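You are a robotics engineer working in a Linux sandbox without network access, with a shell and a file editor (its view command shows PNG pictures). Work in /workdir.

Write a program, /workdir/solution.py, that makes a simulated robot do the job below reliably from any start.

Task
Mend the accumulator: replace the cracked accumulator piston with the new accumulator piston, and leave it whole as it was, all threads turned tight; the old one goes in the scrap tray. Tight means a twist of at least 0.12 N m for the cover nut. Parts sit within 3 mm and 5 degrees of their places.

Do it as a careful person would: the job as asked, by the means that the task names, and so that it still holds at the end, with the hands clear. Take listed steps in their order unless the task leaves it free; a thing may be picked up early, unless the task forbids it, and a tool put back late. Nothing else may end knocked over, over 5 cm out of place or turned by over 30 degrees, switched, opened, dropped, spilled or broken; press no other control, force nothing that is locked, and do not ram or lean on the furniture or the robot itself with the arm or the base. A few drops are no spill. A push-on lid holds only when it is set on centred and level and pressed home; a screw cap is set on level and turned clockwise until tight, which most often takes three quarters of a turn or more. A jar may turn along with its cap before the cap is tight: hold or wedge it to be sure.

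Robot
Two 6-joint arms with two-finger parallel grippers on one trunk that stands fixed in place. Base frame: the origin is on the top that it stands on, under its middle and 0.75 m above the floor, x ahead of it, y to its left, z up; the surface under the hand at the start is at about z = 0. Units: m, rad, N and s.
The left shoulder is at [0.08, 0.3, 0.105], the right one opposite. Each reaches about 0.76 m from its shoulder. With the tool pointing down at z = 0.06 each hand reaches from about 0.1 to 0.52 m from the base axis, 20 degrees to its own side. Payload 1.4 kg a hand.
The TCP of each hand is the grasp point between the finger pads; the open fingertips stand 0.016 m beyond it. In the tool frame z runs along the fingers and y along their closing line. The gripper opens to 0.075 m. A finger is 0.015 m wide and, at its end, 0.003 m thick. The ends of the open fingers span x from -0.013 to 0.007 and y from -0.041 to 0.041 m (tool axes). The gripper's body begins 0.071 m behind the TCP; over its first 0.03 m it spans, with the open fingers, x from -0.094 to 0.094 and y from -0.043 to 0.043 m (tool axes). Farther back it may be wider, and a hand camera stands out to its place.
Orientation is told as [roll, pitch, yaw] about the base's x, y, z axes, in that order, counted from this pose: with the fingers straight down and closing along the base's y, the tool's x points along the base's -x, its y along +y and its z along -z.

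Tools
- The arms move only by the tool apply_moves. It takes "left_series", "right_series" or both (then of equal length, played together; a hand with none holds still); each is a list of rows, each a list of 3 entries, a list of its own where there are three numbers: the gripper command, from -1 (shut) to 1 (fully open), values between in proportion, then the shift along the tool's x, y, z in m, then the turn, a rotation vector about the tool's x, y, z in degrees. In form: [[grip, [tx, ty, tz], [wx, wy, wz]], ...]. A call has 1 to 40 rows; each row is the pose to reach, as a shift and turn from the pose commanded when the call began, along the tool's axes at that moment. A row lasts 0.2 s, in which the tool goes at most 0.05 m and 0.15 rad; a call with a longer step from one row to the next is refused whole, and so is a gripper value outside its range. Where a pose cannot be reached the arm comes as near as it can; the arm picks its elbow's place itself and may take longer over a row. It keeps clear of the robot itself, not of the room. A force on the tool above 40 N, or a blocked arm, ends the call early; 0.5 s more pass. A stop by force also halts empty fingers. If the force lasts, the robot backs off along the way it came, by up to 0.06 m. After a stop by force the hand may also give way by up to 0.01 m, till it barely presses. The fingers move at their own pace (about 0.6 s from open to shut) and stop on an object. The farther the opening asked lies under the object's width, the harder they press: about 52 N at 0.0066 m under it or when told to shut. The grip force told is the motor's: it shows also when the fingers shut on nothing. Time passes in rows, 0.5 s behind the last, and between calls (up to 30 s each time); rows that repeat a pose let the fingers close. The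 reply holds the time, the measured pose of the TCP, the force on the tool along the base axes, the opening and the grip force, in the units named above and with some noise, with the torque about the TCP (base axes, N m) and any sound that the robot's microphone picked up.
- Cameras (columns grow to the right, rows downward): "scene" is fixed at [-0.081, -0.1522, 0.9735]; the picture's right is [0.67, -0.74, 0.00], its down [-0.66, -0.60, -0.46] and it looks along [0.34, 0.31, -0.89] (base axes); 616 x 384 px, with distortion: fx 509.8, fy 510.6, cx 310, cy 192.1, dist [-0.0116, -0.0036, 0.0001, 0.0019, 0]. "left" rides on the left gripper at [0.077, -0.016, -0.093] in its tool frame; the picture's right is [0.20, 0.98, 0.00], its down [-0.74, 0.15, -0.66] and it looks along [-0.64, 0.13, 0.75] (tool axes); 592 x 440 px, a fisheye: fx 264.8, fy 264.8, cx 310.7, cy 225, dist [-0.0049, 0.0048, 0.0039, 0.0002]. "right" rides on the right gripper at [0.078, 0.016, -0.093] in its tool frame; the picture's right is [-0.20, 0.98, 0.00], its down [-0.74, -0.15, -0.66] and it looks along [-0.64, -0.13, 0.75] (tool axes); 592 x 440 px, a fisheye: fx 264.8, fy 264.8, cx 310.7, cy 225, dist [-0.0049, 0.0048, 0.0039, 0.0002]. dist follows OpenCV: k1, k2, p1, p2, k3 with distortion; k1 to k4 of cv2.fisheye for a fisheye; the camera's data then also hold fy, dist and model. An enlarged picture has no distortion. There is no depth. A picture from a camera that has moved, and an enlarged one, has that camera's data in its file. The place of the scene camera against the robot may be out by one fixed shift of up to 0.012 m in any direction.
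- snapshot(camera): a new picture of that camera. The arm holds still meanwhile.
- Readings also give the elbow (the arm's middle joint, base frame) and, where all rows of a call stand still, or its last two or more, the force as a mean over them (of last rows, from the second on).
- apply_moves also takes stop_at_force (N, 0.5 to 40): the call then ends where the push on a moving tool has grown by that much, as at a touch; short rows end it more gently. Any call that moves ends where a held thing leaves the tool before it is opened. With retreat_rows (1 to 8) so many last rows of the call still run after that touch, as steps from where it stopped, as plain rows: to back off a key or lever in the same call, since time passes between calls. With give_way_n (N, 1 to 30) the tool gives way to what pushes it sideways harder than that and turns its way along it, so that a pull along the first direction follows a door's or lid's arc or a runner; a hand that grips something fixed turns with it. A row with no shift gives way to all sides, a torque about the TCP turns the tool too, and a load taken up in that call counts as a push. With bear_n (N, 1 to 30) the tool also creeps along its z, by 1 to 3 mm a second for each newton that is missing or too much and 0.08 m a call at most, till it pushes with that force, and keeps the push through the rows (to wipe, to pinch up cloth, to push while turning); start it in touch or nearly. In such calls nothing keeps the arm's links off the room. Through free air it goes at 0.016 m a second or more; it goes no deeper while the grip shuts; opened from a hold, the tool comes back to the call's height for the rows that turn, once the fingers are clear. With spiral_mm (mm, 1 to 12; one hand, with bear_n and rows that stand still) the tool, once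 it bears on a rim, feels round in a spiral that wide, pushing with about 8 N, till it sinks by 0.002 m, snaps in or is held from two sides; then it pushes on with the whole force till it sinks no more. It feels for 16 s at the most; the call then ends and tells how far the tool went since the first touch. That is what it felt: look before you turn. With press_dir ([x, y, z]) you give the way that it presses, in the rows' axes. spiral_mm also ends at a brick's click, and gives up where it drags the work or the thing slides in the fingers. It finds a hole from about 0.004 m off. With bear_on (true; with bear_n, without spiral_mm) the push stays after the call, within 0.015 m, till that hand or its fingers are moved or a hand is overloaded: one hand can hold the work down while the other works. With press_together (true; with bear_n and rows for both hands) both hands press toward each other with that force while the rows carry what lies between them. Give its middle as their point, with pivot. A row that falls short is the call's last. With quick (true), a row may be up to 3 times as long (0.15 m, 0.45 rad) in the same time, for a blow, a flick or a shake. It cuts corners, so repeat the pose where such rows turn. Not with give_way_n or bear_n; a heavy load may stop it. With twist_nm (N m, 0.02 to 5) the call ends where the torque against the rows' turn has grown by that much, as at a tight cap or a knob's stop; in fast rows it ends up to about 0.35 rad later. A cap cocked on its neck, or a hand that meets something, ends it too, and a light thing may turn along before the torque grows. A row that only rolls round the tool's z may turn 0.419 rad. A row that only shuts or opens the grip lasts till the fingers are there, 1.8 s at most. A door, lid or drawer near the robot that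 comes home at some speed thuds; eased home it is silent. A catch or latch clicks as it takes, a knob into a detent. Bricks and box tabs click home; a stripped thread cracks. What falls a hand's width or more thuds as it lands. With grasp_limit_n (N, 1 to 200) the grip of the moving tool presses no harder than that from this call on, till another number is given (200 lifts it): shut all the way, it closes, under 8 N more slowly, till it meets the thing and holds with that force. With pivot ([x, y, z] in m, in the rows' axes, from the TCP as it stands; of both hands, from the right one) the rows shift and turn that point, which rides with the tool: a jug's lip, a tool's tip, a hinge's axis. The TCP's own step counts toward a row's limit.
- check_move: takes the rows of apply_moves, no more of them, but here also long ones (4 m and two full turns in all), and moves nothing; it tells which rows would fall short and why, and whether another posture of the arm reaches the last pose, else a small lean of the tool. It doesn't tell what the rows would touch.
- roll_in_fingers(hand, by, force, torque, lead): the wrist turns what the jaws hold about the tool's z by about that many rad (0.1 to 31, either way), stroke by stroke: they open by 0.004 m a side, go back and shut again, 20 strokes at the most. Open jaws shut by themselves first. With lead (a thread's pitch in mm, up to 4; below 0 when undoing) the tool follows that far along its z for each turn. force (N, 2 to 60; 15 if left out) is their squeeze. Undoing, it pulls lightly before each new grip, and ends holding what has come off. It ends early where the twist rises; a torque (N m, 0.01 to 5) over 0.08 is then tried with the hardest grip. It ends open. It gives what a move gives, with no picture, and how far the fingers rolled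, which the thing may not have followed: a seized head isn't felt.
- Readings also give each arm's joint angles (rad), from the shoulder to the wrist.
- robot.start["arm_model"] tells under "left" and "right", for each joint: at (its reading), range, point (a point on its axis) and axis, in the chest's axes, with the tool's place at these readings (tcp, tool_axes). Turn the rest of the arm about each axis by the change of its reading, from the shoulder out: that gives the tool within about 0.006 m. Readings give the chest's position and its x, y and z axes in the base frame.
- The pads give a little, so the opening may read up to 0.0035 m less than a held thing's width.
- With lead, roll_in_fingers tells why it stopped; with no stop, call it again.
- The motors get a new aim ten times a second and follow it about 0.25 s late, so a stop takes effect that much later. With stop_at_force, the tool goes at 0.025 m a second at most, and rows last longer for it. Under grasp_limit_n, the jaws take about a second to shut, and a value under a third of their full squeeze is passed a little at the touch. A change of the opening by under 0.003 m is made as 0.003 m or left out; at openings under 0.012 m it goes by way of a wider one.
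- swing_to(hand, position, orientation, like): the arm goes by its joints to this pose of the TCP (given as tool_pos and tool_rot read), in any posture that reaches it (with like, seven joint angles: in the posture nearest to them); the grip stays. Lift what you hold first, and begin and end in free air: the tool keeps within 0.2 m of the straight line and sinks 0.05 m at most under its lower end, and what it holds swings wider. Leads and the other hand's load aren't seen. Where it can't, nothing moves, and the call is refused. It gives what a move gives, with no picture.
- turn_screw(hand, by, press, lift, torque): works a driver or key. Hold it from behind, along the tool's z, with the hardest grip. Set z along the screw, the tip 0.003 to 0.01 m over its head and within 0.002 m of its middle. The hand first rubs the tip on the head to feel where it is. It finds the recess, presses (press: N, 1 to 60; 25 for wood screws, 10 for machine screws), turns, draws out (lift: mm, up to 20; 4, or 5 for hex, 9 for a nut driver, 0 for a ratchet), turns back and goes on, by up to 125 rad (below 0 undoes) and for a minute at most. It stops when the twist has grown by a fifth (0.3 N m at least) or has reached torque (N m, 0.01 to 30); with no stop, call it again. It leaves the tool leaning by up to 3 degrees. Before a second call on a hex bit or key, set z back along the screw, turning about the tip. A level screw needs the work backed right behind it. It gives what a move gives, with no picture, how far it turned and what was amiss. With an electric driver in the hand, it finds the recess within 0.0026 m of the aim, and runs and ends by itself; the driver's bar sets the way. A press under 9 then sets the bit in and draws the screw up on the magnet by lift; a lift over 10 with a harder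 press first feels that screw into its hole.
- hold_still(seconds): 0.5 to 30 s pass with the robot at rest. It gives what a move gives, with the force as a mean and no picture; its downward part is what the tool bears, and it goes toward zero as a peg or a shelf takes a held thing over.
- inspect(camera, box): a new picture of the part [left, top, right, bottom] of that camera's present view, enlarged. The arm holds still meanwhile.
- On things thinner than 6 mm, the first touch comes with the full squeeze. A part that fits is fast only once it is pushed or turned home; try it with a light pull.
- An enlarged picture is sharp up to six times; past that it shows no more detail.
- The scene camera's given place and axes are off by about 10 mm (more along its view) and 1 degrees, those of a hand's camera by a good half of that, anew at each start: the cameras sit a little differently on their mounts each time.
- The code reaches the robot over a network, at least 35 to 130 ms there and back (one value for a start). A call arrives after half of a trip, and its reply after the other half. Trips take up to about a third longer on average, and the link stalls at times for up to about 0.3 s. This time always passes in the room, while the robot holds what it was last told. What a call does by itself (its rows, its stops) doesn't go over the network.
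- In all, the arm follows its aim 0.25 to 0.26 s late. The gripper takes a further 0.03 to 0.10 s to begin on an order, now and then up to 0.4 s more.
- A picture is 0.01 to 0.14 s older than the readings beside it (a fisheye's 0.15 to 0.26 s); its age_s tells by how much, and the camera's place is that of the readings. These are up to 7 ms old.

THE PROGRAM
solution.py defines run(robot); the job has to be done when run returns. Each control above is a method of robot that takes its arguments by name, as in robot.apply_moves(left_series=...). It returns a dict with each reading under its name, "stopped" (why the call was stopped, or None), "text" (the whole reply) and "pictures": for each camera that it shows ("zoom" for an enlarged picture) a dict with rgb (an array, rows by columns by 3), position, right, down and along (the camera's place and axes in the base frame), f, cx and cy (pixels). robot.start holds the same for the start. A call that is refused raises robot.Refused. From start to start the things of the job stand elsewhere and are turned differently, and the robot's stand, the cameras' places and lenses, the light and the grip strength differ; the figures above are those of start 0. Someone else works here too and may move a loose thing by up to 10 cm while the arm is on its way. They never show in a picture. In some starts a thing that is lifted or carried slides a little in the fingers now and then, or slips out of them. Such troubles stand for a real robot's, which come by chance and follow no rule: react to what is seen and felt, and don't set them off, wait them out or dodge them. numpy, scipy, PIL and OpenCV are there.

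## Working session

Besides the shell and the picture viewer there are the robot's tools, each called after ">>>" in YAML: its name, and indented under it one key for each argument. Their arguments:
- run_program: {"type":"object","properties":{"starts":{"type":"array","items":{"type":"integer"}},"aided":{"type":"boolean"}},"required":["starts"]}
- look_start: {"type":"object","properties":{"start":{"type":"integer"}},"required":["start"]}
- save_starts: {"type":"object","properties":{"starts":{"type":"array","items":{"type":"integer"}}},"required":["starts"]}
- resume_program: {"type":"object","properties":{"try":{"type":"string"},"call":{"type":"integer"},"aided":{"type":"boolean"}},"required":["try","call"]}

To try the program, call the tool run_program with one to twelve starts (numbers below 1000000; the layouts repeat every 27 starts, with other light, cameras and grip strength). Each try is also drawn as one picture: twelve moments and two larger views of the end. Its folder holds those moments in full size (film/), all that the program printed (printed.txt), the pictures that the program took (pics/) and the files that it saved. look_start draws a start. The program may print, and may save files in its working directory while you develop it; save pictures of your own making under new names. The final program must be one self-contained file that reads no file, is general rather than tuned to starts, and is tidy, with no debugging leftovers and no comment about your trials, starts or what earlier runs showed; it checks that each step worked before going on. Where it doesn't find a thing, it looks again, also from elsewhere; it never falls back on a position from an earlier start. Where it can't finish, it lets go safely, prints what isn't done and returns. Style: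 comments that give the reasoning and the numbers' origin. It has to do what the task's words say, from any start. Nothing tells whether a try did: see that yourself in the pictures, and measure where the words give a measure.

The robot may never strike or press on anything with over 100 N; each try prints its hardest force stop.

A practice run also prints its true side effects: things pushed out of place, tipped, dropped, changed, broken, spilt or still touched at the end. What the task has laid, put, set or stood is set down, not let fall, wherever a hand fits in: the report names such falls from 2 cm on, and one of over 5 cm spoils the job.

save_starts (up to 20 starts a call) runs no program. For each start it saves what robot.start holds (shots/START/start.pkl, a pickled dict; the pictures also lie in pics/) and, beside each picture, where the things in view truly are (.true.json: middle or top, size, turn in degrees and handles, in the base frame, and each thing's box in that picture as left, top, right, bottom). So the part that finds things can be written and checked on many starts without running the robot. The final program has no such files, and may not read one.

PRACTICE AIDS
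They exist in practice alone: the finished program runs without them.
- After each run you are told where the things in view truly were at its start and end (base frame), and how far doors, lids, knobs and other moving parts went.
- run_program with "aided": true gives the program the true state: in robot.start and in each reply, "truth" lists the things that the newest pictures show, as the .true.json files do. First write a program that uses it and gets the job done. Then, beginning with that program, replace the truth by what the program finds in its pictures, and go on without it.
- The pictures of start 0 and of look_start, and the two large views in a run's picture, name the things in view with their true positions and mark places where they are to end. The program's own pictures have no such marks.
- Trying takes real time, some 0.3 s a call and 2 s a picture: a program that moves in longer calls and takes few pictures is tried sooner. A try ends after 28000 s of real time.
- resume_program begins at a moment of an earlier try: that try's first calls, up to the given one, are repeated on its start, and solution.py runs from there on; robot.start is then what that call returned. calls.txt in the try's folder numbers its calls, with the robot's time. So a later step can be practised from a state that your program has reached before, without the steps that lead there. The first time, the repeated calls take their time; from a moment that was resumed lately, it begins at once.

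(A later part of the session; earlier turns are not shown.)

```bash
cd /workdir; for s in 5 8 9 10 11 12 16 17 19 20 23 25; do echo "--- $s"; grep -v "true \|leeway\|offsets" runs/027_start$s/trace.txt | cut -c1-130 | awk '/plan/{last=$0; n++; next} {if(last!=""){print last, "("n")"; last=""} print}' | grep -v "^  \|Traceback\|^$\|surveyed" | sed 's/^[0-9]* *//; s/ -\?0\.[0-9] -\?0\.[0-9] -\?0\.[0-9] / /' | tr '\n' ';' ; echo; done
```

```text
--- 5
scene leaflet 0.82 366.5 175.4 1.1;scene leaflet 0.60 537.5 -446.2 2.9;scene acc 0.77 188.1 174.4 1.0;scene scrap tray 0.93 273.7 -2.2 -1.0 -0.0 0.0 -88.6;scene new piston 0.77 211.1 309.9 -0.0;calibrate 0.99 7.4 -2.5 -7.5 0.3 0.2 -0.1;anchor 0.72 -8.8 -2.9 -0.3 -1.3 0.5 2.5;sight 0.64/0.92 -0.0 -0.0 -0.1;plan 0.005 [[135.0, 30.0], [275.0, 110.0], [270.0, 415.0], [275.0, 245.0], [270.0, 370.0]] (3);main left;window [-86. 180.  -2.];window [40. 60. -1.];window [-109.  180.    9.];approach 30 lean 0.00;tray lean 0.0 span 0.36441310035768576 [-0.9607  0.3644  0.047  -0.      0.      0.    ];
--- 8
scene leaflet 1.00 344.7 152.0 -7.4;scene leaflet 0.49 651.2 -352.3 -2.3;scene acc 0.79 193.5 23.1 -0.3;scene scrap tray 0.96 106.7 -147.3 10.5;scene new piston 0.83 95.8 140.5 -0.0;calibrate 0.98 4.5 -10.3 -5.1 -0.1 0.1 0.1;anchor 0.77 -10.4 3.6 -2.0 -0.5 -0.3 3.5;sight 0.68/0.90 -0.8 -1.3 1.1 -0.4 0.1 -0.2;plan 0.005 [[230.0, 425.0], [235.0, 130.0], [245.0, 175.0], [335.0, 445.0], [195.0, 150.0]] (1);main left;window [-74. 180. -12.];window [-109.  180.    3.];window [-103.  180.    3.];approach 30 lean 0.00;tray lean 0.12 span 0.4437145981237216 [-1.4916  0.4423  0.0469  0.     -0.12    0.    ];
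--- 9
scene leaflet 0.92 342.2 -155.5 -45.3;scene leaflet 0.52 757.5 304.9 47.6;scene acc 0.82 172.0 8.3 -44.9;scene scrap tray 0.93 304.4 -46.0 -16.2;scene new piston 0.81 132.2 -145.3 -0.0;calibrate 0.99 4.9 1.4 -7.7 0.9 0.5 -0.4;anchor 0.70 16.8 18.5 1.7 1.4 1.6 -1.5;sight 0.66/0.92 0.2 0.2 -0.1;plan 0.035 [[280.0, 155.0], [390.0, 225.0], [310.0, 280.0], [370.0, 325.0], [390.0, 395.0]] (2);main left;window [-103.  180.   -1.];window [-103.  180.    3.];window [-92. 180.  -2.];approach -0 lean 0.12;tray lean 0.12 span 0.4476919570819566 [-0.9342  0.4463  0.0469  0.     -0.12    0.    ];
--- 10
scene leaflet 0.97 527.5 -46.2 2.9;scene leaflet 0.95 517.2 -606.8 1.1;scene acc 0.79 291.4 -16.0 -1.7 0.0 0.0 -0.2;scene scrap tray 0.91 415.1 32.8 -1.0 0.0 0.0 -19.5;scene new piston 0.64 202.3 115.0 0.0;calibrate 0.95 3.2 -2.0 -6.5 0.8 0.3 0.1;anchor 0.78 -12.2 -1.2 -0.8 1.2 2.0 0.7;sight 0.66/0.91 -1.1 0.1 -0.0;plan 0.029 [[325.0, -195.0], [215.0, -140.0], [300.0, -315.0], [370.0, -310.0], [165.0, -85.0]] (3);main right;window [-103.  180.    1.];window [-109.  180.    9.];window [-109.  180.   -0.];approach -0 lean 0.00;tray lean 0.24 span 0.48097669403603 [ 0.7448  0.4781  0.0467 -0.     -0.24   -0.    ];
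--- 11
scene leaflet 1.00 407.1 80.8 9.7;scene leaflet 0.60 485.7 -532.4 1.1;scene acc 0.86 246.0 76.8 -0.7;scene scrap tray 0.97 185.5 -71.9 63.4;scene new piston 0.90 116.2 98.8 -0.0;calibrate 0.99 -3.2 -5.1 -5.2 0.4 0.4 -0.0;anchor 0.73 -9.9 -12.3 -0.8 -2.3 -2.0 1.1;sight 0.65/0.92 -0.1 0.1 -0.0;plan 0.017 [[280.0, 405.0], [265.0, 205.0], [390.0, 390.0], [255.0, 265.0], [445.0, 400.0]] (1);main left;window [-74. 180.   1.];window [-74. 180.  -5.];window [-109.  180.    9.];approach -0 lean 0.00;tray lean 0.0 span 0.38358305535124054 [-1.2886  0.3836  0.047  -0.      0.     -0.    ];
--- 12
scene leaflet 0.99 504.8 -21.5 -0.6;scene leaflet 0.57 514.3 -582.5 2.9;scene acc 0.79 275.5 23.1 -0.2;scene scrap tray 0.88 404.3 68.1 -1.5 -0.0 0.0 71.0;scene new piston 0.86 251.4 -151.4 0.0;calibrate 0.99 -9.0 4.3 2.7 -0.3 -0.1 0.5;anchor 0.68 13.9 25.8 0.1 3.1 0.4 1.1;sight 0.65/0.91 1.2 -0.2 0.0;plan 0.035 [[300.0, 205.0], [370.0, 315.0], [300.0, 345.0], [360.0, 390.0], [190.0, 135.0]] (3);main left;window [-74. 180.   1.];window [-74. 180.  -3.];window [-74. 180. -12.];approach -0 lean 0.24;tray lean 0.12 span 0.42419609580248974 [-0.5748  0.4228  0.0469  0.     -0.12    0.    ];
--- 16
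scene leaflet 0.80 480.8 -416.3 -0.6;scene leaflet 0.66 465.1 247.4 1.1;scene acc 0.83 236.4 185.4 0.8;scene scrap tray 0.94 364.6 231.5 -68.0;scene new piston 0.75 196.9 77.8 0.0;calibrate 0.99 4.9 -1.2 -18.1 0.1 -0.2 0.0;anchor 0.73 -7.8 -12.0 -1.6 -2.2 1.9 -3.7;sight 0.70/0.93 -0.0 -0.1 -0.0;plan 0.029 [[285.0, 390.0], [310.0, 65.0], [200.0, -15.0], [140.0, 15.0], [335.0, 0.0]] (4);main left;window [-92. 180.   3.];window [-97. 180.  -1.];window [-74. 180.  -0.];approach 0 lean 0.00;tray lean 0.0 span 0.31601084998048573 [-0.2132  0.316   0.047  -0.      0.      0.    ];
--- 17
scene leaflet 1.00 515.8 -416.7 -0.6;scene leaflet 1.00 502.8 113.1 1.1;scene acc 0.81 287.9 181.7 0.1;scene scrap tray 0.97 371.1 2.4 90.2;scene new piston 0.92 143.2 106.5 0.0;calibrate 1.00 0.4 -4.0 -0.1;anchor 0.73 -4.4 4.1 -1.8 0.9 1.3 -2.8;sight 0.67/0.92 -0.0 0.1 0.0;plan 0.029 [[330.0, 355.0], [230.0, 60.0], [205.0, -5.0], [245.0, 445.0], [200.0, -75.0]] (3);main left;window [-97. 180.   1.];window [-103.  180.   -1.];window [-80. 180.   2.];approach 0 lean 0.00;tray lean 0.12 span 0.4312108569361787 [-0.7577  0.4298  0.0469 -0.     -0.12   -0.    ];
--- 19
scene leaflet 0.99 433.4 19.3 6.3;scene leaflet 0.63 486.6 -629.0 2.9;scene acc 0.80 234.9 -22.4 1.5 -0.0 -0.0 1.0;scene scrap tray 0.95 323.4 -205.7 90.5;scene new piston 0.96 110.2 -52.6 -0.0;calibrate 0.98 3.4 -5.1 4.2 -0.2 -0.0 0.3;anchor 0.70 10.5 -11.3 1.5 -2.6 -0.5 1.6;sight 0.68/0.91 -0.1 0.1 -0.1;<run_path>.Stuck: there is no room to lay a part down;
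--- 20
scene leaflet 0.94 526.7 173.2 -0.6;scene leaflet 0.48 513.1 -426.9 -2.3;scene acc 0.80 291.4 181.5 -0.8;scene scrap tray 0.89 423.7 164.0 -23.7;scene new piston 0.91 214.2 -34.7 -0.0;calibrate 0.99 -2.7 -3.2 -7.1 0.1 -0.2 0.1;anchor 0.74 -4.4 -4.3 -1.6 -0.4 -0.6 0.5;sight 0.68/0.92 -0.0 0.2 -0.1;plan 0.029 [[295.0, 355.0], [200.0, 70.0], [405.0, 295.0], [340.0, 50.0], [405.0, 410.0]] (3);main left;window [-97. 180.  -0.];window [-97. 180.   3.];window [-80. 180.   0.];approach -0 lean 0.00;tray lean 0.0 span 0.38150579595581535 [-0.367   0.3815  0.047  -0.      0.     -0.    ];
--- 23
scene leaflet 0.87 440.6 73.4 8.0;scene leaflet 0.72 524.4 -466.6 1.1;scene acc 0.79 293.0 87.3 -1.5 0.0 0.0 -0.1;scene scrap tray 0.91 226.4 -130.2 18.8;scene new piston 0.81 249.6 177.5 -0.0;calibrate 0.99 -1.9 -2.7 -7.2 -0.0 0.3 -0.3;anchor 0.73 -4.0 -12.5 -2.2 -0.1 -1.9 -1.6;sight 0.70/0.92 -0.1 -0.1 0.3;plan 0.035 [[280.0, 405.0], [180.0, -20.0], [280.0, 265.0], [410.0, 385.0], [140.0, 60.0]] (3);main left;window [-80. 180.   2.];window [-80. 180.  -1.];window [-74. 180.  -8.];approach -30 lean 0.00;tray lean 0.12 span 0.461636349983376 [-1.228   0.4602  0.0469 -0.     -0.12   -0.    ];
--- 25
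scene leaflet 1.00 391.8 167.5 -4.0;scene leaflet 0.46 414.5 -545.7 -0.6;scene acc 0.81 183.3 62.4 -0.3;scene scrap tray 0.97 157.7 -133.2 -50.8;scene new piston 0.79 220.0 236.1 -0.0;calibrate 0.99 5.8 -4.4 -8.0 0.9 0.1 -0.2;anchor 0.76 -0.0 14.3 -0.6 -1.0 0.8 0.3;sight 0.72/0.92 -1.4 0.0 0.0;plan 0.011 [[275.0, 410.0], [270.0, 165.0], [285.0, 215.0], [305.0, 260.0], [305.0, 310.0]] (1);main left;window [-74. 180.  -5.];window [-109.  180.   11.];window [-109.  180.    2.];approach -0 lean 0.00;tray lean 0.12 span 0.42845379327493804 [-1.3368  0.427   0.0469  0.     -0.12    0.    ];
```

```bash
cd /workdir; ls; wc -l src/*.py; cat mk3.sh; ls runs | tail -30
```

```text
dev
kin.py
mk.sh
mk2.sh
mk3.sh
mont.py
pics
runs
shots
solution.py
src
src_025
src_old
start0
summ.py
v
   93 src/a_geom.py
  227 src/b_shapes.py
  252 src/c_vision.py
  260 src/d_arm.py
  301 src/e_bench.py
  596 src/f_job.py
 1729 total
#!/bin/bash
# mk3.sh [exp.py] [run call]   development build
cd /workdir; { cat src/[a-z]_*.py dev/dbg2.py
if [ -n "$2" ]; then python3 -c "
import base64,zlib,sys,pickle
d=pickle.load(open('runs/$2/states.pkl','rb'))[$3]; print('# '+d[0]); print('import base64,zlib; CALL0 = $3; STATE = zlib.decompress(base64.b64decode(%r))'%base64.b64encode(zlib.compress(d[1])).decode())"; fi
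if [ -n "$1" ]; then cat "$1"; fi; } > solution.py; python3 -c "import ast;ast.parse(open('solution.py').read())"; python3 -m pyflakes solution.py 2>/dev/null | head
025_start2
025_start3
025_start4
025_start6
025_start7
025_start8
026_start0
026_start1
026_start10
026_start11
026_start2
026_start3
026_start4
026_start5
026_start6
026_start7
026_start8
026_start9
027_start10
027_start11
027_start12
027_start16
027_start17
027_start19
027_start20
027_start23
027_start25
027_start5
027_start8
027_start9
```

```bash
cd /workdir; cat src/a_geom.py src/b_shapes.py
```

```text
from contextlib import suppress
from itertools import product

import cv2
import numpy as np
from scipy.optimize import least_squares
from scipy.spatial import ConvexHull
from scipy.spatial.transform import Rotation as Rot

# ---------------------------------------------------------------- poses (4 x 4, m and rad)

DOWN = np.diag([-1.0, 1.0, -1.0])       # the tool's axes with the fingers straight down
THIRD = 2 * np.pi / 3


def frame(R=np.eye(3), p=(0, 0, 0)):
    T = np.eye(4)
    T[:3, :3], T[:3, 3] = R, p
    return T


def turn(x, y, z):
    return Rot.from_rotvec([x, y, z]).as_matrix()


def flat(x, y, z=0.0, yaw=0.0):
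    return frame(turn(0, 0, yaw), (x, y, z))


def inv(T):
    return frame(T[:3, :3].T, -T[:3, :3].T @ T[:3, 3])


def put(T, points):
    return np.asarray(points) @ T[:3, :3].T + T[:3, 3]


def step(x):
    """The pose of a shift and a rotation vector; gap() is its inverse."""
    return frame(turn(*x[3:]), x[:3])


def gap(T):
    return np.r_[T[:3, 3], Rot.from_matrix(T[:3, :3]).as_rotvec()]


def unit(v):
    return v / np.maximum(np.linalg.norm(v, axis=-1, keepdims=True), 1e-12)


def wrap(angle, period=2 * np.pi):
    return (angle + period / 2) % period - period / 2


def raised(T, dz):
    return flat(0, 0, dz) @ T


def yaw_of(T):
    return np.arctan2(T[1, 0] - T[0, 1], T[0, 0] + T[1, 1])


def heading(T):
    """Where a hand faces: its camera looks that way and the fingers widen toward it."""
    return yaw_of(T @ frame(DOWN))


def azimuth(v):
    return np.arctan2(v[1], v[0])


def stance(p, yaw, lean=0.0):
    """A hand at p, facing yaw, with the fingers leaning forward from straight down."""
    return frame(turn(0, 0, yaw) @ turn(0, -lean, 0) @ DOWN, p)


def apart(A, B):
    return np.linalg.norm(A[:2, 3] - B[:2, 3])


def circle(r, n=24, at=(0, 0), phase=0.0):
    a = phase + np.arange(n) * 2 * np.pi / n
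    return np.c_[np.cos(a), np.sin(a)] * r + at


def box(x0, x1, y0, y1):
    return np.array([(x0, y0), (x1, y0), (x1, y1), (x0, y1)])


def lattice(span, pitch):
    """Shifts that fill +-span along each axis."""
    axes = [np.arange(-int(s / pitch), int(s / pitch) + 1) * pitch for s in span]
    return np.stack(np.meshgrid(*axes, indexing="ij"), -1).reshape(-1, 3)

# ---------------------------------------------------------------- outline models


class Shape:
    """The edges that a thing shows in a picture, and the convex solids that hide edges."""

    def __init__(self, slack=0.0001):
        self.points, self.tangents = np.zeros((0, 3)), np.zeros((0, 3))
        self.solids, self.rods, self.slack = [], [], slack      # slack: how far its size may be off

    def _mark(self, points, tangents):
        self.points, self.tangents = np.r_[self.points, points], np.r_[self.tangents, tangents]
        return self

    def line(self, a, b, n):
        a, b = np.array(a, float), np.array(b, float)
        return self._mark(a + (b - a) * ((np.arange(n) + 0.5) / n)[:, None], np.tile(unit(b - a), (n, 1)))

    def loop(self, corners, z, pitch):
        for a, b in zip(corners, np.roll(corners, 1, 0)):
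            self.line(np.r_[a, z], np.r_[b, z], max(2, int(np.linalg.norm(b - a) / pitch)))
        return self

    def arc(self, r, z, n, at=(0, 0), span=(0, 2 * np.pi)):
        a = span[0] + (np.arange(n) + 0.5) / n * (span[1] - span[0])
        return self._mark(np.c_[r * np.cos(a) + at[0], r * np.sin(a) + at[1], np.full(n, z)],
                          np.c_[-np.sin(a), np.cos(a), np.zeros(n)])

    def prism(self, corners, z0, z1):
        side = unit(np.roll(corners, -1, 0) - corners)
        normal = np.c_[side[:, 1], -side[:, 0], np.zeros(len(side))]
        walls = np.c_[normal, (normal[:, :2] * corners).sum(1)]
        self.solids.append(np.r_[walls, [[0, 0, 1, z1], [0, 0, -1, -z0]]])
        return self

    def hull(self, points):
        self.solids.append(np.unique(ConvexHull(points).equations.round(7), axis=0) * [1, 1, 1, -1])
        return self

    def rod(self, r, z0, z1, n, at=(0, 0)):
        """An upright cylinder, whose two side edges depend on where it is seen from."""
        self.rods.append((np.array(at), r, z0, z1, n))
        return self.prism(circle(r, 20, at), z0, z1)

    def add(self, other, T=np.eye(4), edges=True):
        if edges:
            self._mark(put(T, other.points), other.tangents @ T[:3, :3].T)
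            self.rods += [(put(T, np.r_[c, 0])[:2], r, z0 + T[2, 3], z1 + T[2, 3], n)
                          for c, r, z0, z1, n in other.rods]
        for planes in other.solids:
            normal = planes[:, :3] @ T[:3, :3].T
            self.solids.append(np.c_[normal, planes[:, 3] + normal @ T[:3, 3]])
        return self

    @property
    def middle(self):
        return np.array([0, 0, (self.points[:, 2].min() + self.points[:, 2].max()) / 2])

    @property
    def radius(self):
        return np.linalg.norm(self.points[:, :2], axis=1).max()

    def tipped(self, tilt, spin=0.0):
        """Its pose when it is tipped toward x and lies on z = 0, with its middle over the origin."""
        R = turn(0, tilt, 0) @ turn(0, 0, spin)
        return frame(R, np.r_[-(R @ self.middle)[:2], -(self.points @ R[2]).min()])

    def distance(self, points):
        """About how far each point lies outside the solids."""
        return np.min([(points @ planes[:, :3].T - planes[:, 3]).max(1) for planes in self.solids], axis=0)

    def edges(self, eye):
        """The edge points and their tangents that are in sight from eye."""
        sides = Shape()._mark(self.points, self.tangents)
        for c, r, z0, z1, n in self.rods:
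            d = eye[:2] - c
            half = np.arccos(min(1, r / max(np.linalg.norm(d), 1e-6)))
            for a in np.arctan2(d[1], d[0]) + np.array([half, -half]):
                xy = c + r * np.array([np.cos(a), np.sin(a)])
                sides.line(np.r_[xy, z0], np.r_[xy, z1], n)
        seen = ~self.hides(eye, sides.points)
        return sides.points[seen], sides.tangents[seen]

    def hides(self, eye, points, grow=-0.0002):
        """Which rays from eye to the points pass through a solid, grown by so much."""
        hidden = np.zeros(len(points), bool)
        for planes in self.solids:
            rate = (points - eye) @ planes[:, :3].T
            t = (planes[:, 3] + grow - planes[:, :3] @ eye) / np.where(np.abs(rate) < 1e-12, 1e-12, rate)
            enter, leave = np.where(rate < 0, t, 0).max(1), np.where(rate >= 0, t, 1).min(1)
            hidden |= np.maximum(enter, 0) < np.minimum(leave, 1)
        return hidden


# The parts' sizes were measured from hand-camera pictures. The accumulator's frame has its origin
# on the table under the bore, and x toward the stud opposite the label. Each loose part has its
# origin in the middle of its foot.
STUD_R, STUD_TOP = 0.053, 0.072         # the studs' circle and their tops
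SEAT, DECK = 0.052, 0.059               # the cover lies on SEAT, the nuts on DECK
FREE = 0.067                            # a nut's foot leaves the thread here, and still sits on the stud's plain tip
PISTON_Z, SPRING_Z = 0.028, 0.046       # the feet of the fitted piston and of the spring on it
TRAY_FLOOR = 0.004


def lobed(shape, z0, z1):
    """Adds the three-eared plate that body and cover have in common."""
    a = np.linspace(-1.41, 1.41, 9)
    tip, root = np.c_[STUD_R + 0.012 * np.cos(a), 0.012 * np.sin(a)], np.array([0.0326, 0.0153])
    ear = Shape().prism(np.r_[[root * [1, -1]], tip, [root]], z0, z1)
    for z in (z0, z1):
        ear.line(np.r_[root * [1, -1], z], np.r_[tip[0], z], 10).line(np.r_[root, z], np.r_[tip[-1], z], 10)
        ear.arc(0.012, z, 14, (STUD_R, 0), (a[0], a[-1]))
        if z == z1 or z == 0:
            ear.arc(0.036, z, 16, span=(0.44, THIRD - 0.44))
    for k in range(3):
        shape.add(ear, flat(0, 0, 0, k * THIRD))
    return shape.prism(circle(0.036), z0, z1)


def make_plate():
    plate = box(-0.045, 0.045, -0.05, 0.05)
    shape = Shape().prism(plate, 0, 0.0049).loop(plate, 0.0049, 0.004)
    shape.loop(box(-0.0438, -0.0351, -0.028, 0.028), 0.0061, 0.0025)        # the label
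    for bolt in box(-0.036, 0.036, -0.041, 0.041):
        shape.arc(0.0065, 0.0068, 12, bolt).prism(circle(0.0048, 8, bolt), 0, 0.0105)
    return shape


def make_body():
    shape = make_plate().prism(circle(0.036), 0, SEAT)
    for c in circle(STUD_R, 3):
        shape.arc(0.003, STUD_TOP, 12, c).rod(0.004, SEAT, STUD_TOP - 0.001, 6, c)
    return lobed(shape, 0.042, SEAT)


def make_boss():
    shape = Shape().rod(0.019, 0.007, 0.028, 6).prism(circle(0.017), 0.02, 0.030)
    return shape.arc(0.017, 0.030, 40).arc(0.019, 0.028, 30).arc(0.019, 0.0071, 30)


def make_cover(holes):
    shape = lobed(make_boss(), 0, 0.007)
    for c in circle(STUD_R, 3) if holes else ():
        shape.arc(0.0046, 0.007, 16, c)
    return shape


def make_nut():
    corners = circle(0.0088, 6)
    shape = Shape().prism(corners, 0, 0.0109).loop(corners, 0.0109, 0.0015)
    for c in corners:
        shape.line(np.r_[c, 0.002], np.r_[c, 0.0109], 4)
    shape.prism(circle(0.009), 0.0005, 0.0013).arc(0.0095, 0.0003, 30)     # the flange
    return shape.arc(0.0042, 0.0109, 20).arc(0.0044, 0, 20)


def make_stem():
    shape = Shape().rod(0.008, 0.025, 0.042, 10).prism(circle(0.006), 0.04, 0.044)
    return shape.arc(0.008, 0.042, 20).arc(0.006, 0.044, 20)


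def make_piston():
    shape = make_stem().rod(0.0275, 0, 0.018, 4).prism(circle(0.008), 0.018, 0.03)
    return shape.arc(0.0275, 0.018, 70).arc(0.0275, 0.001, 30)


def make_spring():
    shape = Shape(0.0003).rod(0.0115, 0.001, 0.028, 14)         # coils make a rough outline
    return shape.arc(0.0117, 0.028, 36).arc(0.0087, 0.028, 28).arc(0.0116, 0.002, 30).arc(0.0087, 0.001, 28)


def make_tray():
    shape = Shape().prism(box(-0.064, 0.064, -0.049, 0.049), 0, TRAY_FLOOR)
    for k in range(4):
        a, b = (0.065, 0.05) if k % 2 else (0.05, 0.065)
        wall = Shape().prism(box(0.006 - a, a - 0.006, b - 0.004, b - 0.001), 0, 0.027)
        wall.line((0.01 - a, b, 0.027), (a - 0.01, b, 0.027), 24)
        wall.arc(0.01, 0.027, 4, (a - 0.01, b - 0.01), (0, np.pi / 2))
        shape.add(wall, flat(0, 0, 0, (k + 1) * np.pi / 2))
    return shape


def make_fingers(width):
    """Both fingers at that opening, in the tool's frame."""
    shape = Shape()
    for side in (1, -1):
        def corner(x, y, z):
            return np.array([x, side * (width / 2 + y), z])

        def part(p, q, u0, u1, n):
            shape.line(p + (q - p) * u0, p + (q - p) * u1, n)

        near, far = corner(0.0066, -0.0002, 0.016), corner(-0.0065, -0.0002, 0.016)
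        slope, root = corner(-0.0377, 0.0012, -0.020), corner(0.0075, 0.002, -0.06)
        tip, knee = corner(0.0066, 0.0027, 0.016), corner(0.0061, 0.0077, -0.0101)
        shoulder = corner(0.0063, 0.020, -0.040)
        part(near, far, 0.15, 0.8, 8)
        part(far, slope, 0.08, 1, 22)
        part(tip, knee, 0.1, 0.95, 14)
        part(knee, shoulder, 0.05, 1, 22)
        part(near, tip, 0.3, 0.7, 2)
        shape.hull([near, far, 2 * slope - far, root, tip, knee, corner(-0.0065, 0.002, 0.016),
                    corner(-0.06, 0.005, -0.056), corner(0.006, 0.0077, -0.06)])
        shape.hull([knee, knee + 1.7 * (shoulder - knee), root, corner(0.006, 0.002, -0.01),
                    corner(-0.04, 0.003, -0.06), corner(-0.04, 0.025, -0.06)])
    return shape


def hand_points(width):
    """Points on the fingers' outer edges and on the underside of the gripper's body (its given span)."""
    u = np.linspace(0, 1, 9)[:, None]
    edges = [(1 - u) * (x0, width / 2 + 0.003, 0.016) + u * (x1, width / 2 + 0.025, -0.056)
             for x0, x1 in ((0.007, 0.007), (-0.007, -0.069))]
    body = lattice((0.094, 0.047, 0), 0.0155) + (0, 0, -0.071)
    return np.concatenate(edges + [edge * (1, -1, 1) for edge in edges] + [body])


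COVER, NUT, PISTON, SPRING, TRAY = make_cover(True), make_nut(), make_piston(), make_spring(), make_tray()
STEM, BOSS = make_stem(), make_boss()                                       # what tells a fitted piston or cover
OPEN_BODY = make_body().arc(0.0294, SEAT, 60)                               # with the bore's chamfer
CLOSED_BODY = make_body().add(make_cover(False), flat(0, 0, SEAT))
PLATE = make_plate().add(CLOSED_BODY, edges=False)                          # all that tells the three ears apart
# A leaflet is a board 0.42 m wide that leans back by 30 degrees from its foot, where its origin is.
# This solid is about 1 cm larger, for the scene camera's error.
LEAFLET = Shape().hull([(x, y, z) for x, z in ((-0.01, 0), (0.15, 0.277), (0.2, 0)) for y in (-0.22, 0.22)])
```

```bash
cd /workdir; cat src/c_vision.py
```

```text
# ---------------------------------------------------------------- finding outlines in pictures

HIDDEN = 0.25           # the rating of what is out of sight, which speaks neither for nor against


class View:
    """A picture with its gradients. pose is the camera's; blockers (shape, pose) hide what is behind."""

    def __init__(self, picture, pose=None):
        self.rgb, self.f = picture["rgb"], picture["f"]
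        self.centre, self.size = np.array([picture["cx"], picture["cy"]]), np.array(self.rgb.shape[1::-1])
        self.pose, self.blockers = camera_pose(picture) if pose is None else pose, []
        self.maps = {}
        self.smooth = cv2.GaussianBlur(self.rgb.astype(np.float32), (0, 0), 0.8)
        # Contrast is taken against the local brightness, so that edges in shadow count alike.
        level = 32 * (cv2.blur(self.smooth.mean(2), (31, 31))[..., None] + 25)
        self.gx, self.gy = cv2.Scharr(self.smooth, -1, 1, 0) / level, cv2.Scharr(self.smooth, -1, 0, 1) / level

    def pixel(self, points):
        p = (points - self.pose[:3, 3]) @ self.pose[:3, :3]
        return self.f * p[..., :2] / np.maximum(p[..., 2:], 1e-3) + self.centre

    def shows(self, points, grow=0.0006):
        uv = self.pixel(points)
        seen = (uv > 3).all(-1) & (uv < self.size - 4).all(-1)
        for shape, T in self.blockers:
            seen &= ~shape.hides(put(inv(T), self.pose[:3, 3]), put(inv(T), points), grow)
        return seen

    def outline(self, shape, T):
        """The edge points (the shape's own frame) that face the camera, their pixels and normals."""
        points, tangents = shape.edges(put(np.linalg.inv(T), self.pose[:3, 3]))
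        uv = self.pixel(put(T, points))
        return points, uv, unit(self.pixel(put(T, points + 1e-4 * tangents)) - uv)[:, ::-1] * [1, -1]

    def share(self, shape, T):
        """How much of that outline nothing hides."""
        return self.shows(put(T, self.outline(shape, T)[0])).mean()

    def colours(self):
        """Brightness, redness and yellowness against the table's grey, which takes out light and cast."""
        grey = self.smooth.mean(2)
        level = np.percentile(grey, 40)             # the table is the commonest thing, and a dark one
        table = np.median(self.smooth[np.abs(grey - level) <= 0.2 * level], axis=0)
        r, g, b = np.moveaxis((self.smooth + 4) / (table + 4), 2, 0)
        return (r + g + b) / 3, (r - g) / (r + g + b), (g - b) / (r + g + b)

    def edge_maps(self, slack):
        """For eight directions, how surely such an edge passes within slack pixels."""
        if slack in self.maps:
            return list(self.maps[slack])
        maps = self.maps.setdefault(slack, [])
        disc = cv2.getStructuringElement(cv2.MORPH_ELLIPSE, (2 * round(slack) + 1,) * 2)
        for angle in np.arange(8) * np.pi / 8:
            c, s = float(np.cos(angle)), float(np.sin(angle))
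            across, along = self.gx * c + self.gy * s, self.gy * c - self.gx * s
            edge = np.maximum(np.sqrt((across ** 2).mean(2)) - 2 * np.sqrt((along ** 2).mean(2)), 0) ** 2
            maps.append(cv2.GaussianBlur(cv2.dilate(edge / (edge + 0.025 ** 2), disc), (0, 0), 0.7 * slack))
        return list(maps)


def camera_pose(picture):
    U, _, V = np.linalg.svd(np.array([picture["right"], picture["down"], picture["along"]]).T)
    return frame(U @ V, picture["position"])


def sample(image, uv):
    return cv2.remap(image, uv.astype(np.float32), None, cv2.INTER_LINEAR, borderMode=cv2.BORDER_REPLICATE)


def above(value, limit, softness):
    return np.clip(0.5 + (value - limit) / (2 * softness), 0, 1)


# How well a pixel's brightness, redness and yellowness suit each material (0 to 1).
def grey(light, red, yellow):
    return above(0.06, np.hypot(red, yellow), 0.025)


def bare(light, red, yellow):
    return grey(light, red, yellow) * above(2.0, light, 0.25)


def white(light, red, yellow):
    return grey(light, red, yellow) * above(light, 1.35, 0.2)


def brass(light, red, yellow):
    return above(yellow, 0.07, 0.03) * above(yellow, 0.8 * red, 0.03)


def brown(light, red, yellow):
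    return above(red + yellow, 0.07, 0.03) * above(0.3, red, 0.05)


def scarlet(light, red, yellow):
    return above(red, 0.15, 0.06) * above(0.07, yellow, 0.04)


def rate(view, shape, poses, shifts, pitch, tint=None, alone=True):
    """How much the picture looks like the shape (0 to 1), for each of the poses and each shift.

    The outline has to lie on edges. With a tint, the inside must also have that colour, and round a
    thing that stands alone there must be bare table, which rules out the leaflet's prints of it.
    """
    middle = poses[0][:3, 3] + shifts.mean(0)
    distance = np.linalg.norm(middle - view.pose[:3, 3])
    maps = view.edge_maps(max(1.0, round(pitch * view.f / distance) / 2))
    if tint:
        colours = view.colours()
        maps += [tint(*colours), bare(*colours)]
    u, v = np.meshgrid(*(np.arange(4, n, 8) for n in view.size))
    rays = np.c_[(np.c_[u.ravel(), v.ravel()] - view.centre) / view.f, np.ones(u.size)] @ view.pose[:3, :3].T
    reach = (put(poses[0], shape.middle)[2] - view.pose[2, 3]) / np.minimum(rays[:, 2:], -0.05)
    seen = view.shows(view.pose[:3, 3] + rays * np.abs(reach), 0.001).reshape(u.shape)
    seen = cv2.resize(seen.astype(np.uint8), tuple(view.size), interpolation=cv2.INTER_NEAREST)
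    maps = np.pad(np.where(seen, np.array(maps), HIDDEN), ((0, 0), (1, 1), (1, 1)), constant_values=HIDDEN)

    scores = np.zeros((len(poses), len(shifts)))
    # Which edges show is worked out once for all the shifts within about 13 degrees of view.
    cells = np.unique(np.round((shifts - shifts.mean(0)) / (0.23 * distance)), axis=0, return_inverse=True)[1].ravel()
    for cell in range(cells.max() + 1):
        some = shifts[cells == cell]

        def mean(layer, points):
            uv = np.clip(view.pixel(points + some[:, None]) + 1.5, 0, view.size + 1).astype(int)
            return maps[layer, uv[..., 1], uv[..., 0]].mean(1) if len(points) else 0.0

        for k, T in enumerate(poses):
            there = frame(p=some.mean(0)) @ T
            points, _, normal = view.outline(shape, there)
            few = slice(None, None, 1 + len(points) // 150)
            sector = np.round(np.arctan2(normal[:, 1], normal[:, 0]) / np.pi * 8).astype(int) % 8
            score = mean(sector[few], put(T, points[few]))
            if tint:
                spokes, eye = points[few][::2] - shape.middle, put(inv(there), view.pose[:3, 3])
                rim = shape.middle + 1.1 * spokes + 0.003 * unit(spokes)
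                rim = rim[~shape.hides(eye, eye + 2 * (rim - eye), 0.0015)]
                score = score * np.minimum(mean(8, put(T, shape.middle + 0.75 * spokes)) / 0.6, 1)
                score = score * (np.minimum(mean(9, put(T, rim)) / 0.6, 1) if alone else 1)
            scores[k, cells == cell] = score
    return scores


def peaks(view, uv, normal, reach, keep=5):
    """Along each normal, the offsets (px) and strengths of the strongest edges within reach."""
    offsets, along = np.arange(-reach, reach + 1.0), normal[:, ::-1] * [1, -1]
    slope = 0
    for k in (-1.5, 0, 1.5):
        at = uv[:, None] + offsets[None, :, None] * normal[:, None] + k * along[:, None]
        slope = slope + (sample(view.gx, at) * normal[:, None, :1] + sample(view.gy, at) * normal[:, None, 1:]) / 3
    edge = np.sqrt((slope ** 2).mean(2))
    left, mid, right = edge[:, :-2], edge[:, 1:-1], edge[:, 2:]
    top = np.where((mid > left) & (mid >= right), mid, 0)
    best = np.argsort(-top, 1)[:, :keep]
    vertex = (0.5 * (left - right) / np.minimum(left - 2 * mid + right, -1e-9)).clip(-0.5, 0.5)
    return offsets[1:-1][best] + np.take_along_axis(vertex, best, 1), np.take_along_axis(top, best, 1)


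def pull(offsets, strengths, now, width):
    """Where the nearby edges draw each point to, and how surely (0 to 1)."""
    weight = strengths / (strengths + 0.03) * np.exp(-0.5 * ((offsets - now[:, None]) / width) ** 2)
    total = weight.sum(1)
    return (weight * offsets).sum(1) / (total + 1e-9), total / (total + 0.1)


def fit(terms, T, sigma, first=None, widths=(5, 3.5, 2.5, 1.5, 1, 0.7)):
    """Moves a pose T till the outlines of terms (view, shape) lie on edges.

    sigma says how far it may go (shifts and turns in the shape's own axes), first is a better guess
    to begin from, and the catch narrows through widths (px). Gives the pose and the share of the
    outline that lies on a clear edge.
    """
    # The size is a seventh unknown: it is all that one picture tells of distance, and must not count for too much.
    sigma = np.r_[sigma, terms[0][1].slack / terms[0][1].radius]
    x = np.zeros(7) if first is None else np.r_[gap(inv(T) @ first), 0]

    def pose(x):
        return T @ step(x[:6]) @ np.diag([1 + x[6]] * 3 + [1])

    for width in widths:
        marks = []
        for view, shape in terms:
            outline = view.outline(shape, pose(x))
            seen = view.shows(put(pose(x), outline[0]))
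            if seen.sum() < 12:
                return T, 0.0
            marks.append((view, *(part[seen] for part in outline)))
        found = [peaks(view, uv, normal, int(3 * width + 3)) for view, _, uv, normal in marks]
        offsets, strengths = (np.concatenate(part) for part in zip(*found))

        def moved(x):
            at = pose(x)
            return np.concatenate([((view.pixel(put(at, points)) - uv) * normal).sum(1)
                                   for view, points, uv, normal in marks])

        J = np.array([(moved(x + 1e-6 * e) - moved(x)) / 1e-6 for e in np.eye(7)]).T
        for _ in range(8):
            now = moved(x)
            aim, weight = pull(offsets, strengths, now, width)
            weight = weight / (2 * width + 1) ** 2
            x = x + np.linalg.solve(J.T @ (J * weight[:, None]) + np.diag(sigma ** -2),
                                    J.T @ (weight * (aim - now)) - x / sigma ** 2)
    near = np.abs(offsets - moved(x)[:, None]) < 1.5
    return T @ step(x[:6]), ((strengths * near).max(1) > 0.025).mean()


def search(view, shape, poses, shifts, pitch, sigma, tint=None, alone=True, tries=3):
    """The best of all poses and shifts, fitted: its pose and its rating."""
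    scores = rate(view, shape, poses, shifts, pitch, tint, alone)
    found = []
    for _ in range(tries):
        k, n = np.unravel_index(scores.argmax(), scores.shape)
        T, _ = fit([(view, shape)], frame(p=shifts[n]) @ poses[k], sigma)
        found.append((T, rate(view, shape, [T], np.zeros((1, 3)), 0.001, tint, alone)[0, 0]))
        alike = [np.linalg.norm(gap(inv(poses[k]) @ P)[3:]) < 0.25 for P in poses]
        scores[np.ix_(alike, np.linalg.norm(shifts - shifts[n], axis=1) < 2.5 * pitch)] = 0
    return max(found, key=lambda result: result[1])


def find_leaflets(view):
    """The poses of up to two leaflets in a scene picture.

    A foot is a line of blank paper that ends on both sides, with bare table before it and prints
    above. It scores 0.75 or more when in full view; walls stay under 0.6. The white arm links look
    much like it, so nothing nearer than the parked hands counts.
    """
    colours = view.colours()
    paper, table = (np.pad(mask, 1, constant_values=0.5) for mask in (above(colours[0], 1.8, 0.3), bare(*colours)))
    grid, found = lattice((0.5, 0.85, 0), 0.005).reshape(201, -1, 3), []

    def along(mask, T, point, cells=81):
        """A mask's mean along a line through that point of the board, for each place of the foot."""
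        return cv2.blur(sample(mask, view.pixel(put(T, grid + point)) + 1), (cells, 1))

    def best(T):
        ends = sum(along(paper, T, (0.006, y, 0.01), 3) - along(paper, T, (0, 1.1 * y, 0), 3) for y in (-0.2, 0.2))
        prints = above(0.85, along(paper, T, (0.04, 0, 0.07)), 0.1)
        score = along(paper, T, (0.006, 0, 0.01)) * along(table, T, (-0.008, 0, 0)) * prints * (0.6 + 0.2 * ends)
        score = score * (put(T, grid)[..., 0] > 0.27)
        return score.max(), T @ frame(p=grid.reshape(-1, 3)[score.argmax()])

    for _ in range(2):
        score, T = max((best(flat(0.35, 0, 0, yaw)) for yaw in np.arange(-1.3, 1.3, 0.03)), key=lambda b: b[0])
        say("scene leaflet %.2f" % score, mm(T))  #D
        if score < 0.6:
            break
        found.append(T)
        face = view.pixel(put(T, [(-0.02, -0.23, 0), (-0.02, 0.23, 0), (0.17, 0.23, 0.28), (0.17, -0.23, 0.28)]))
        cv2.fillConvexPoly(paper, face.astype(np.int32), 0)
    return found
```

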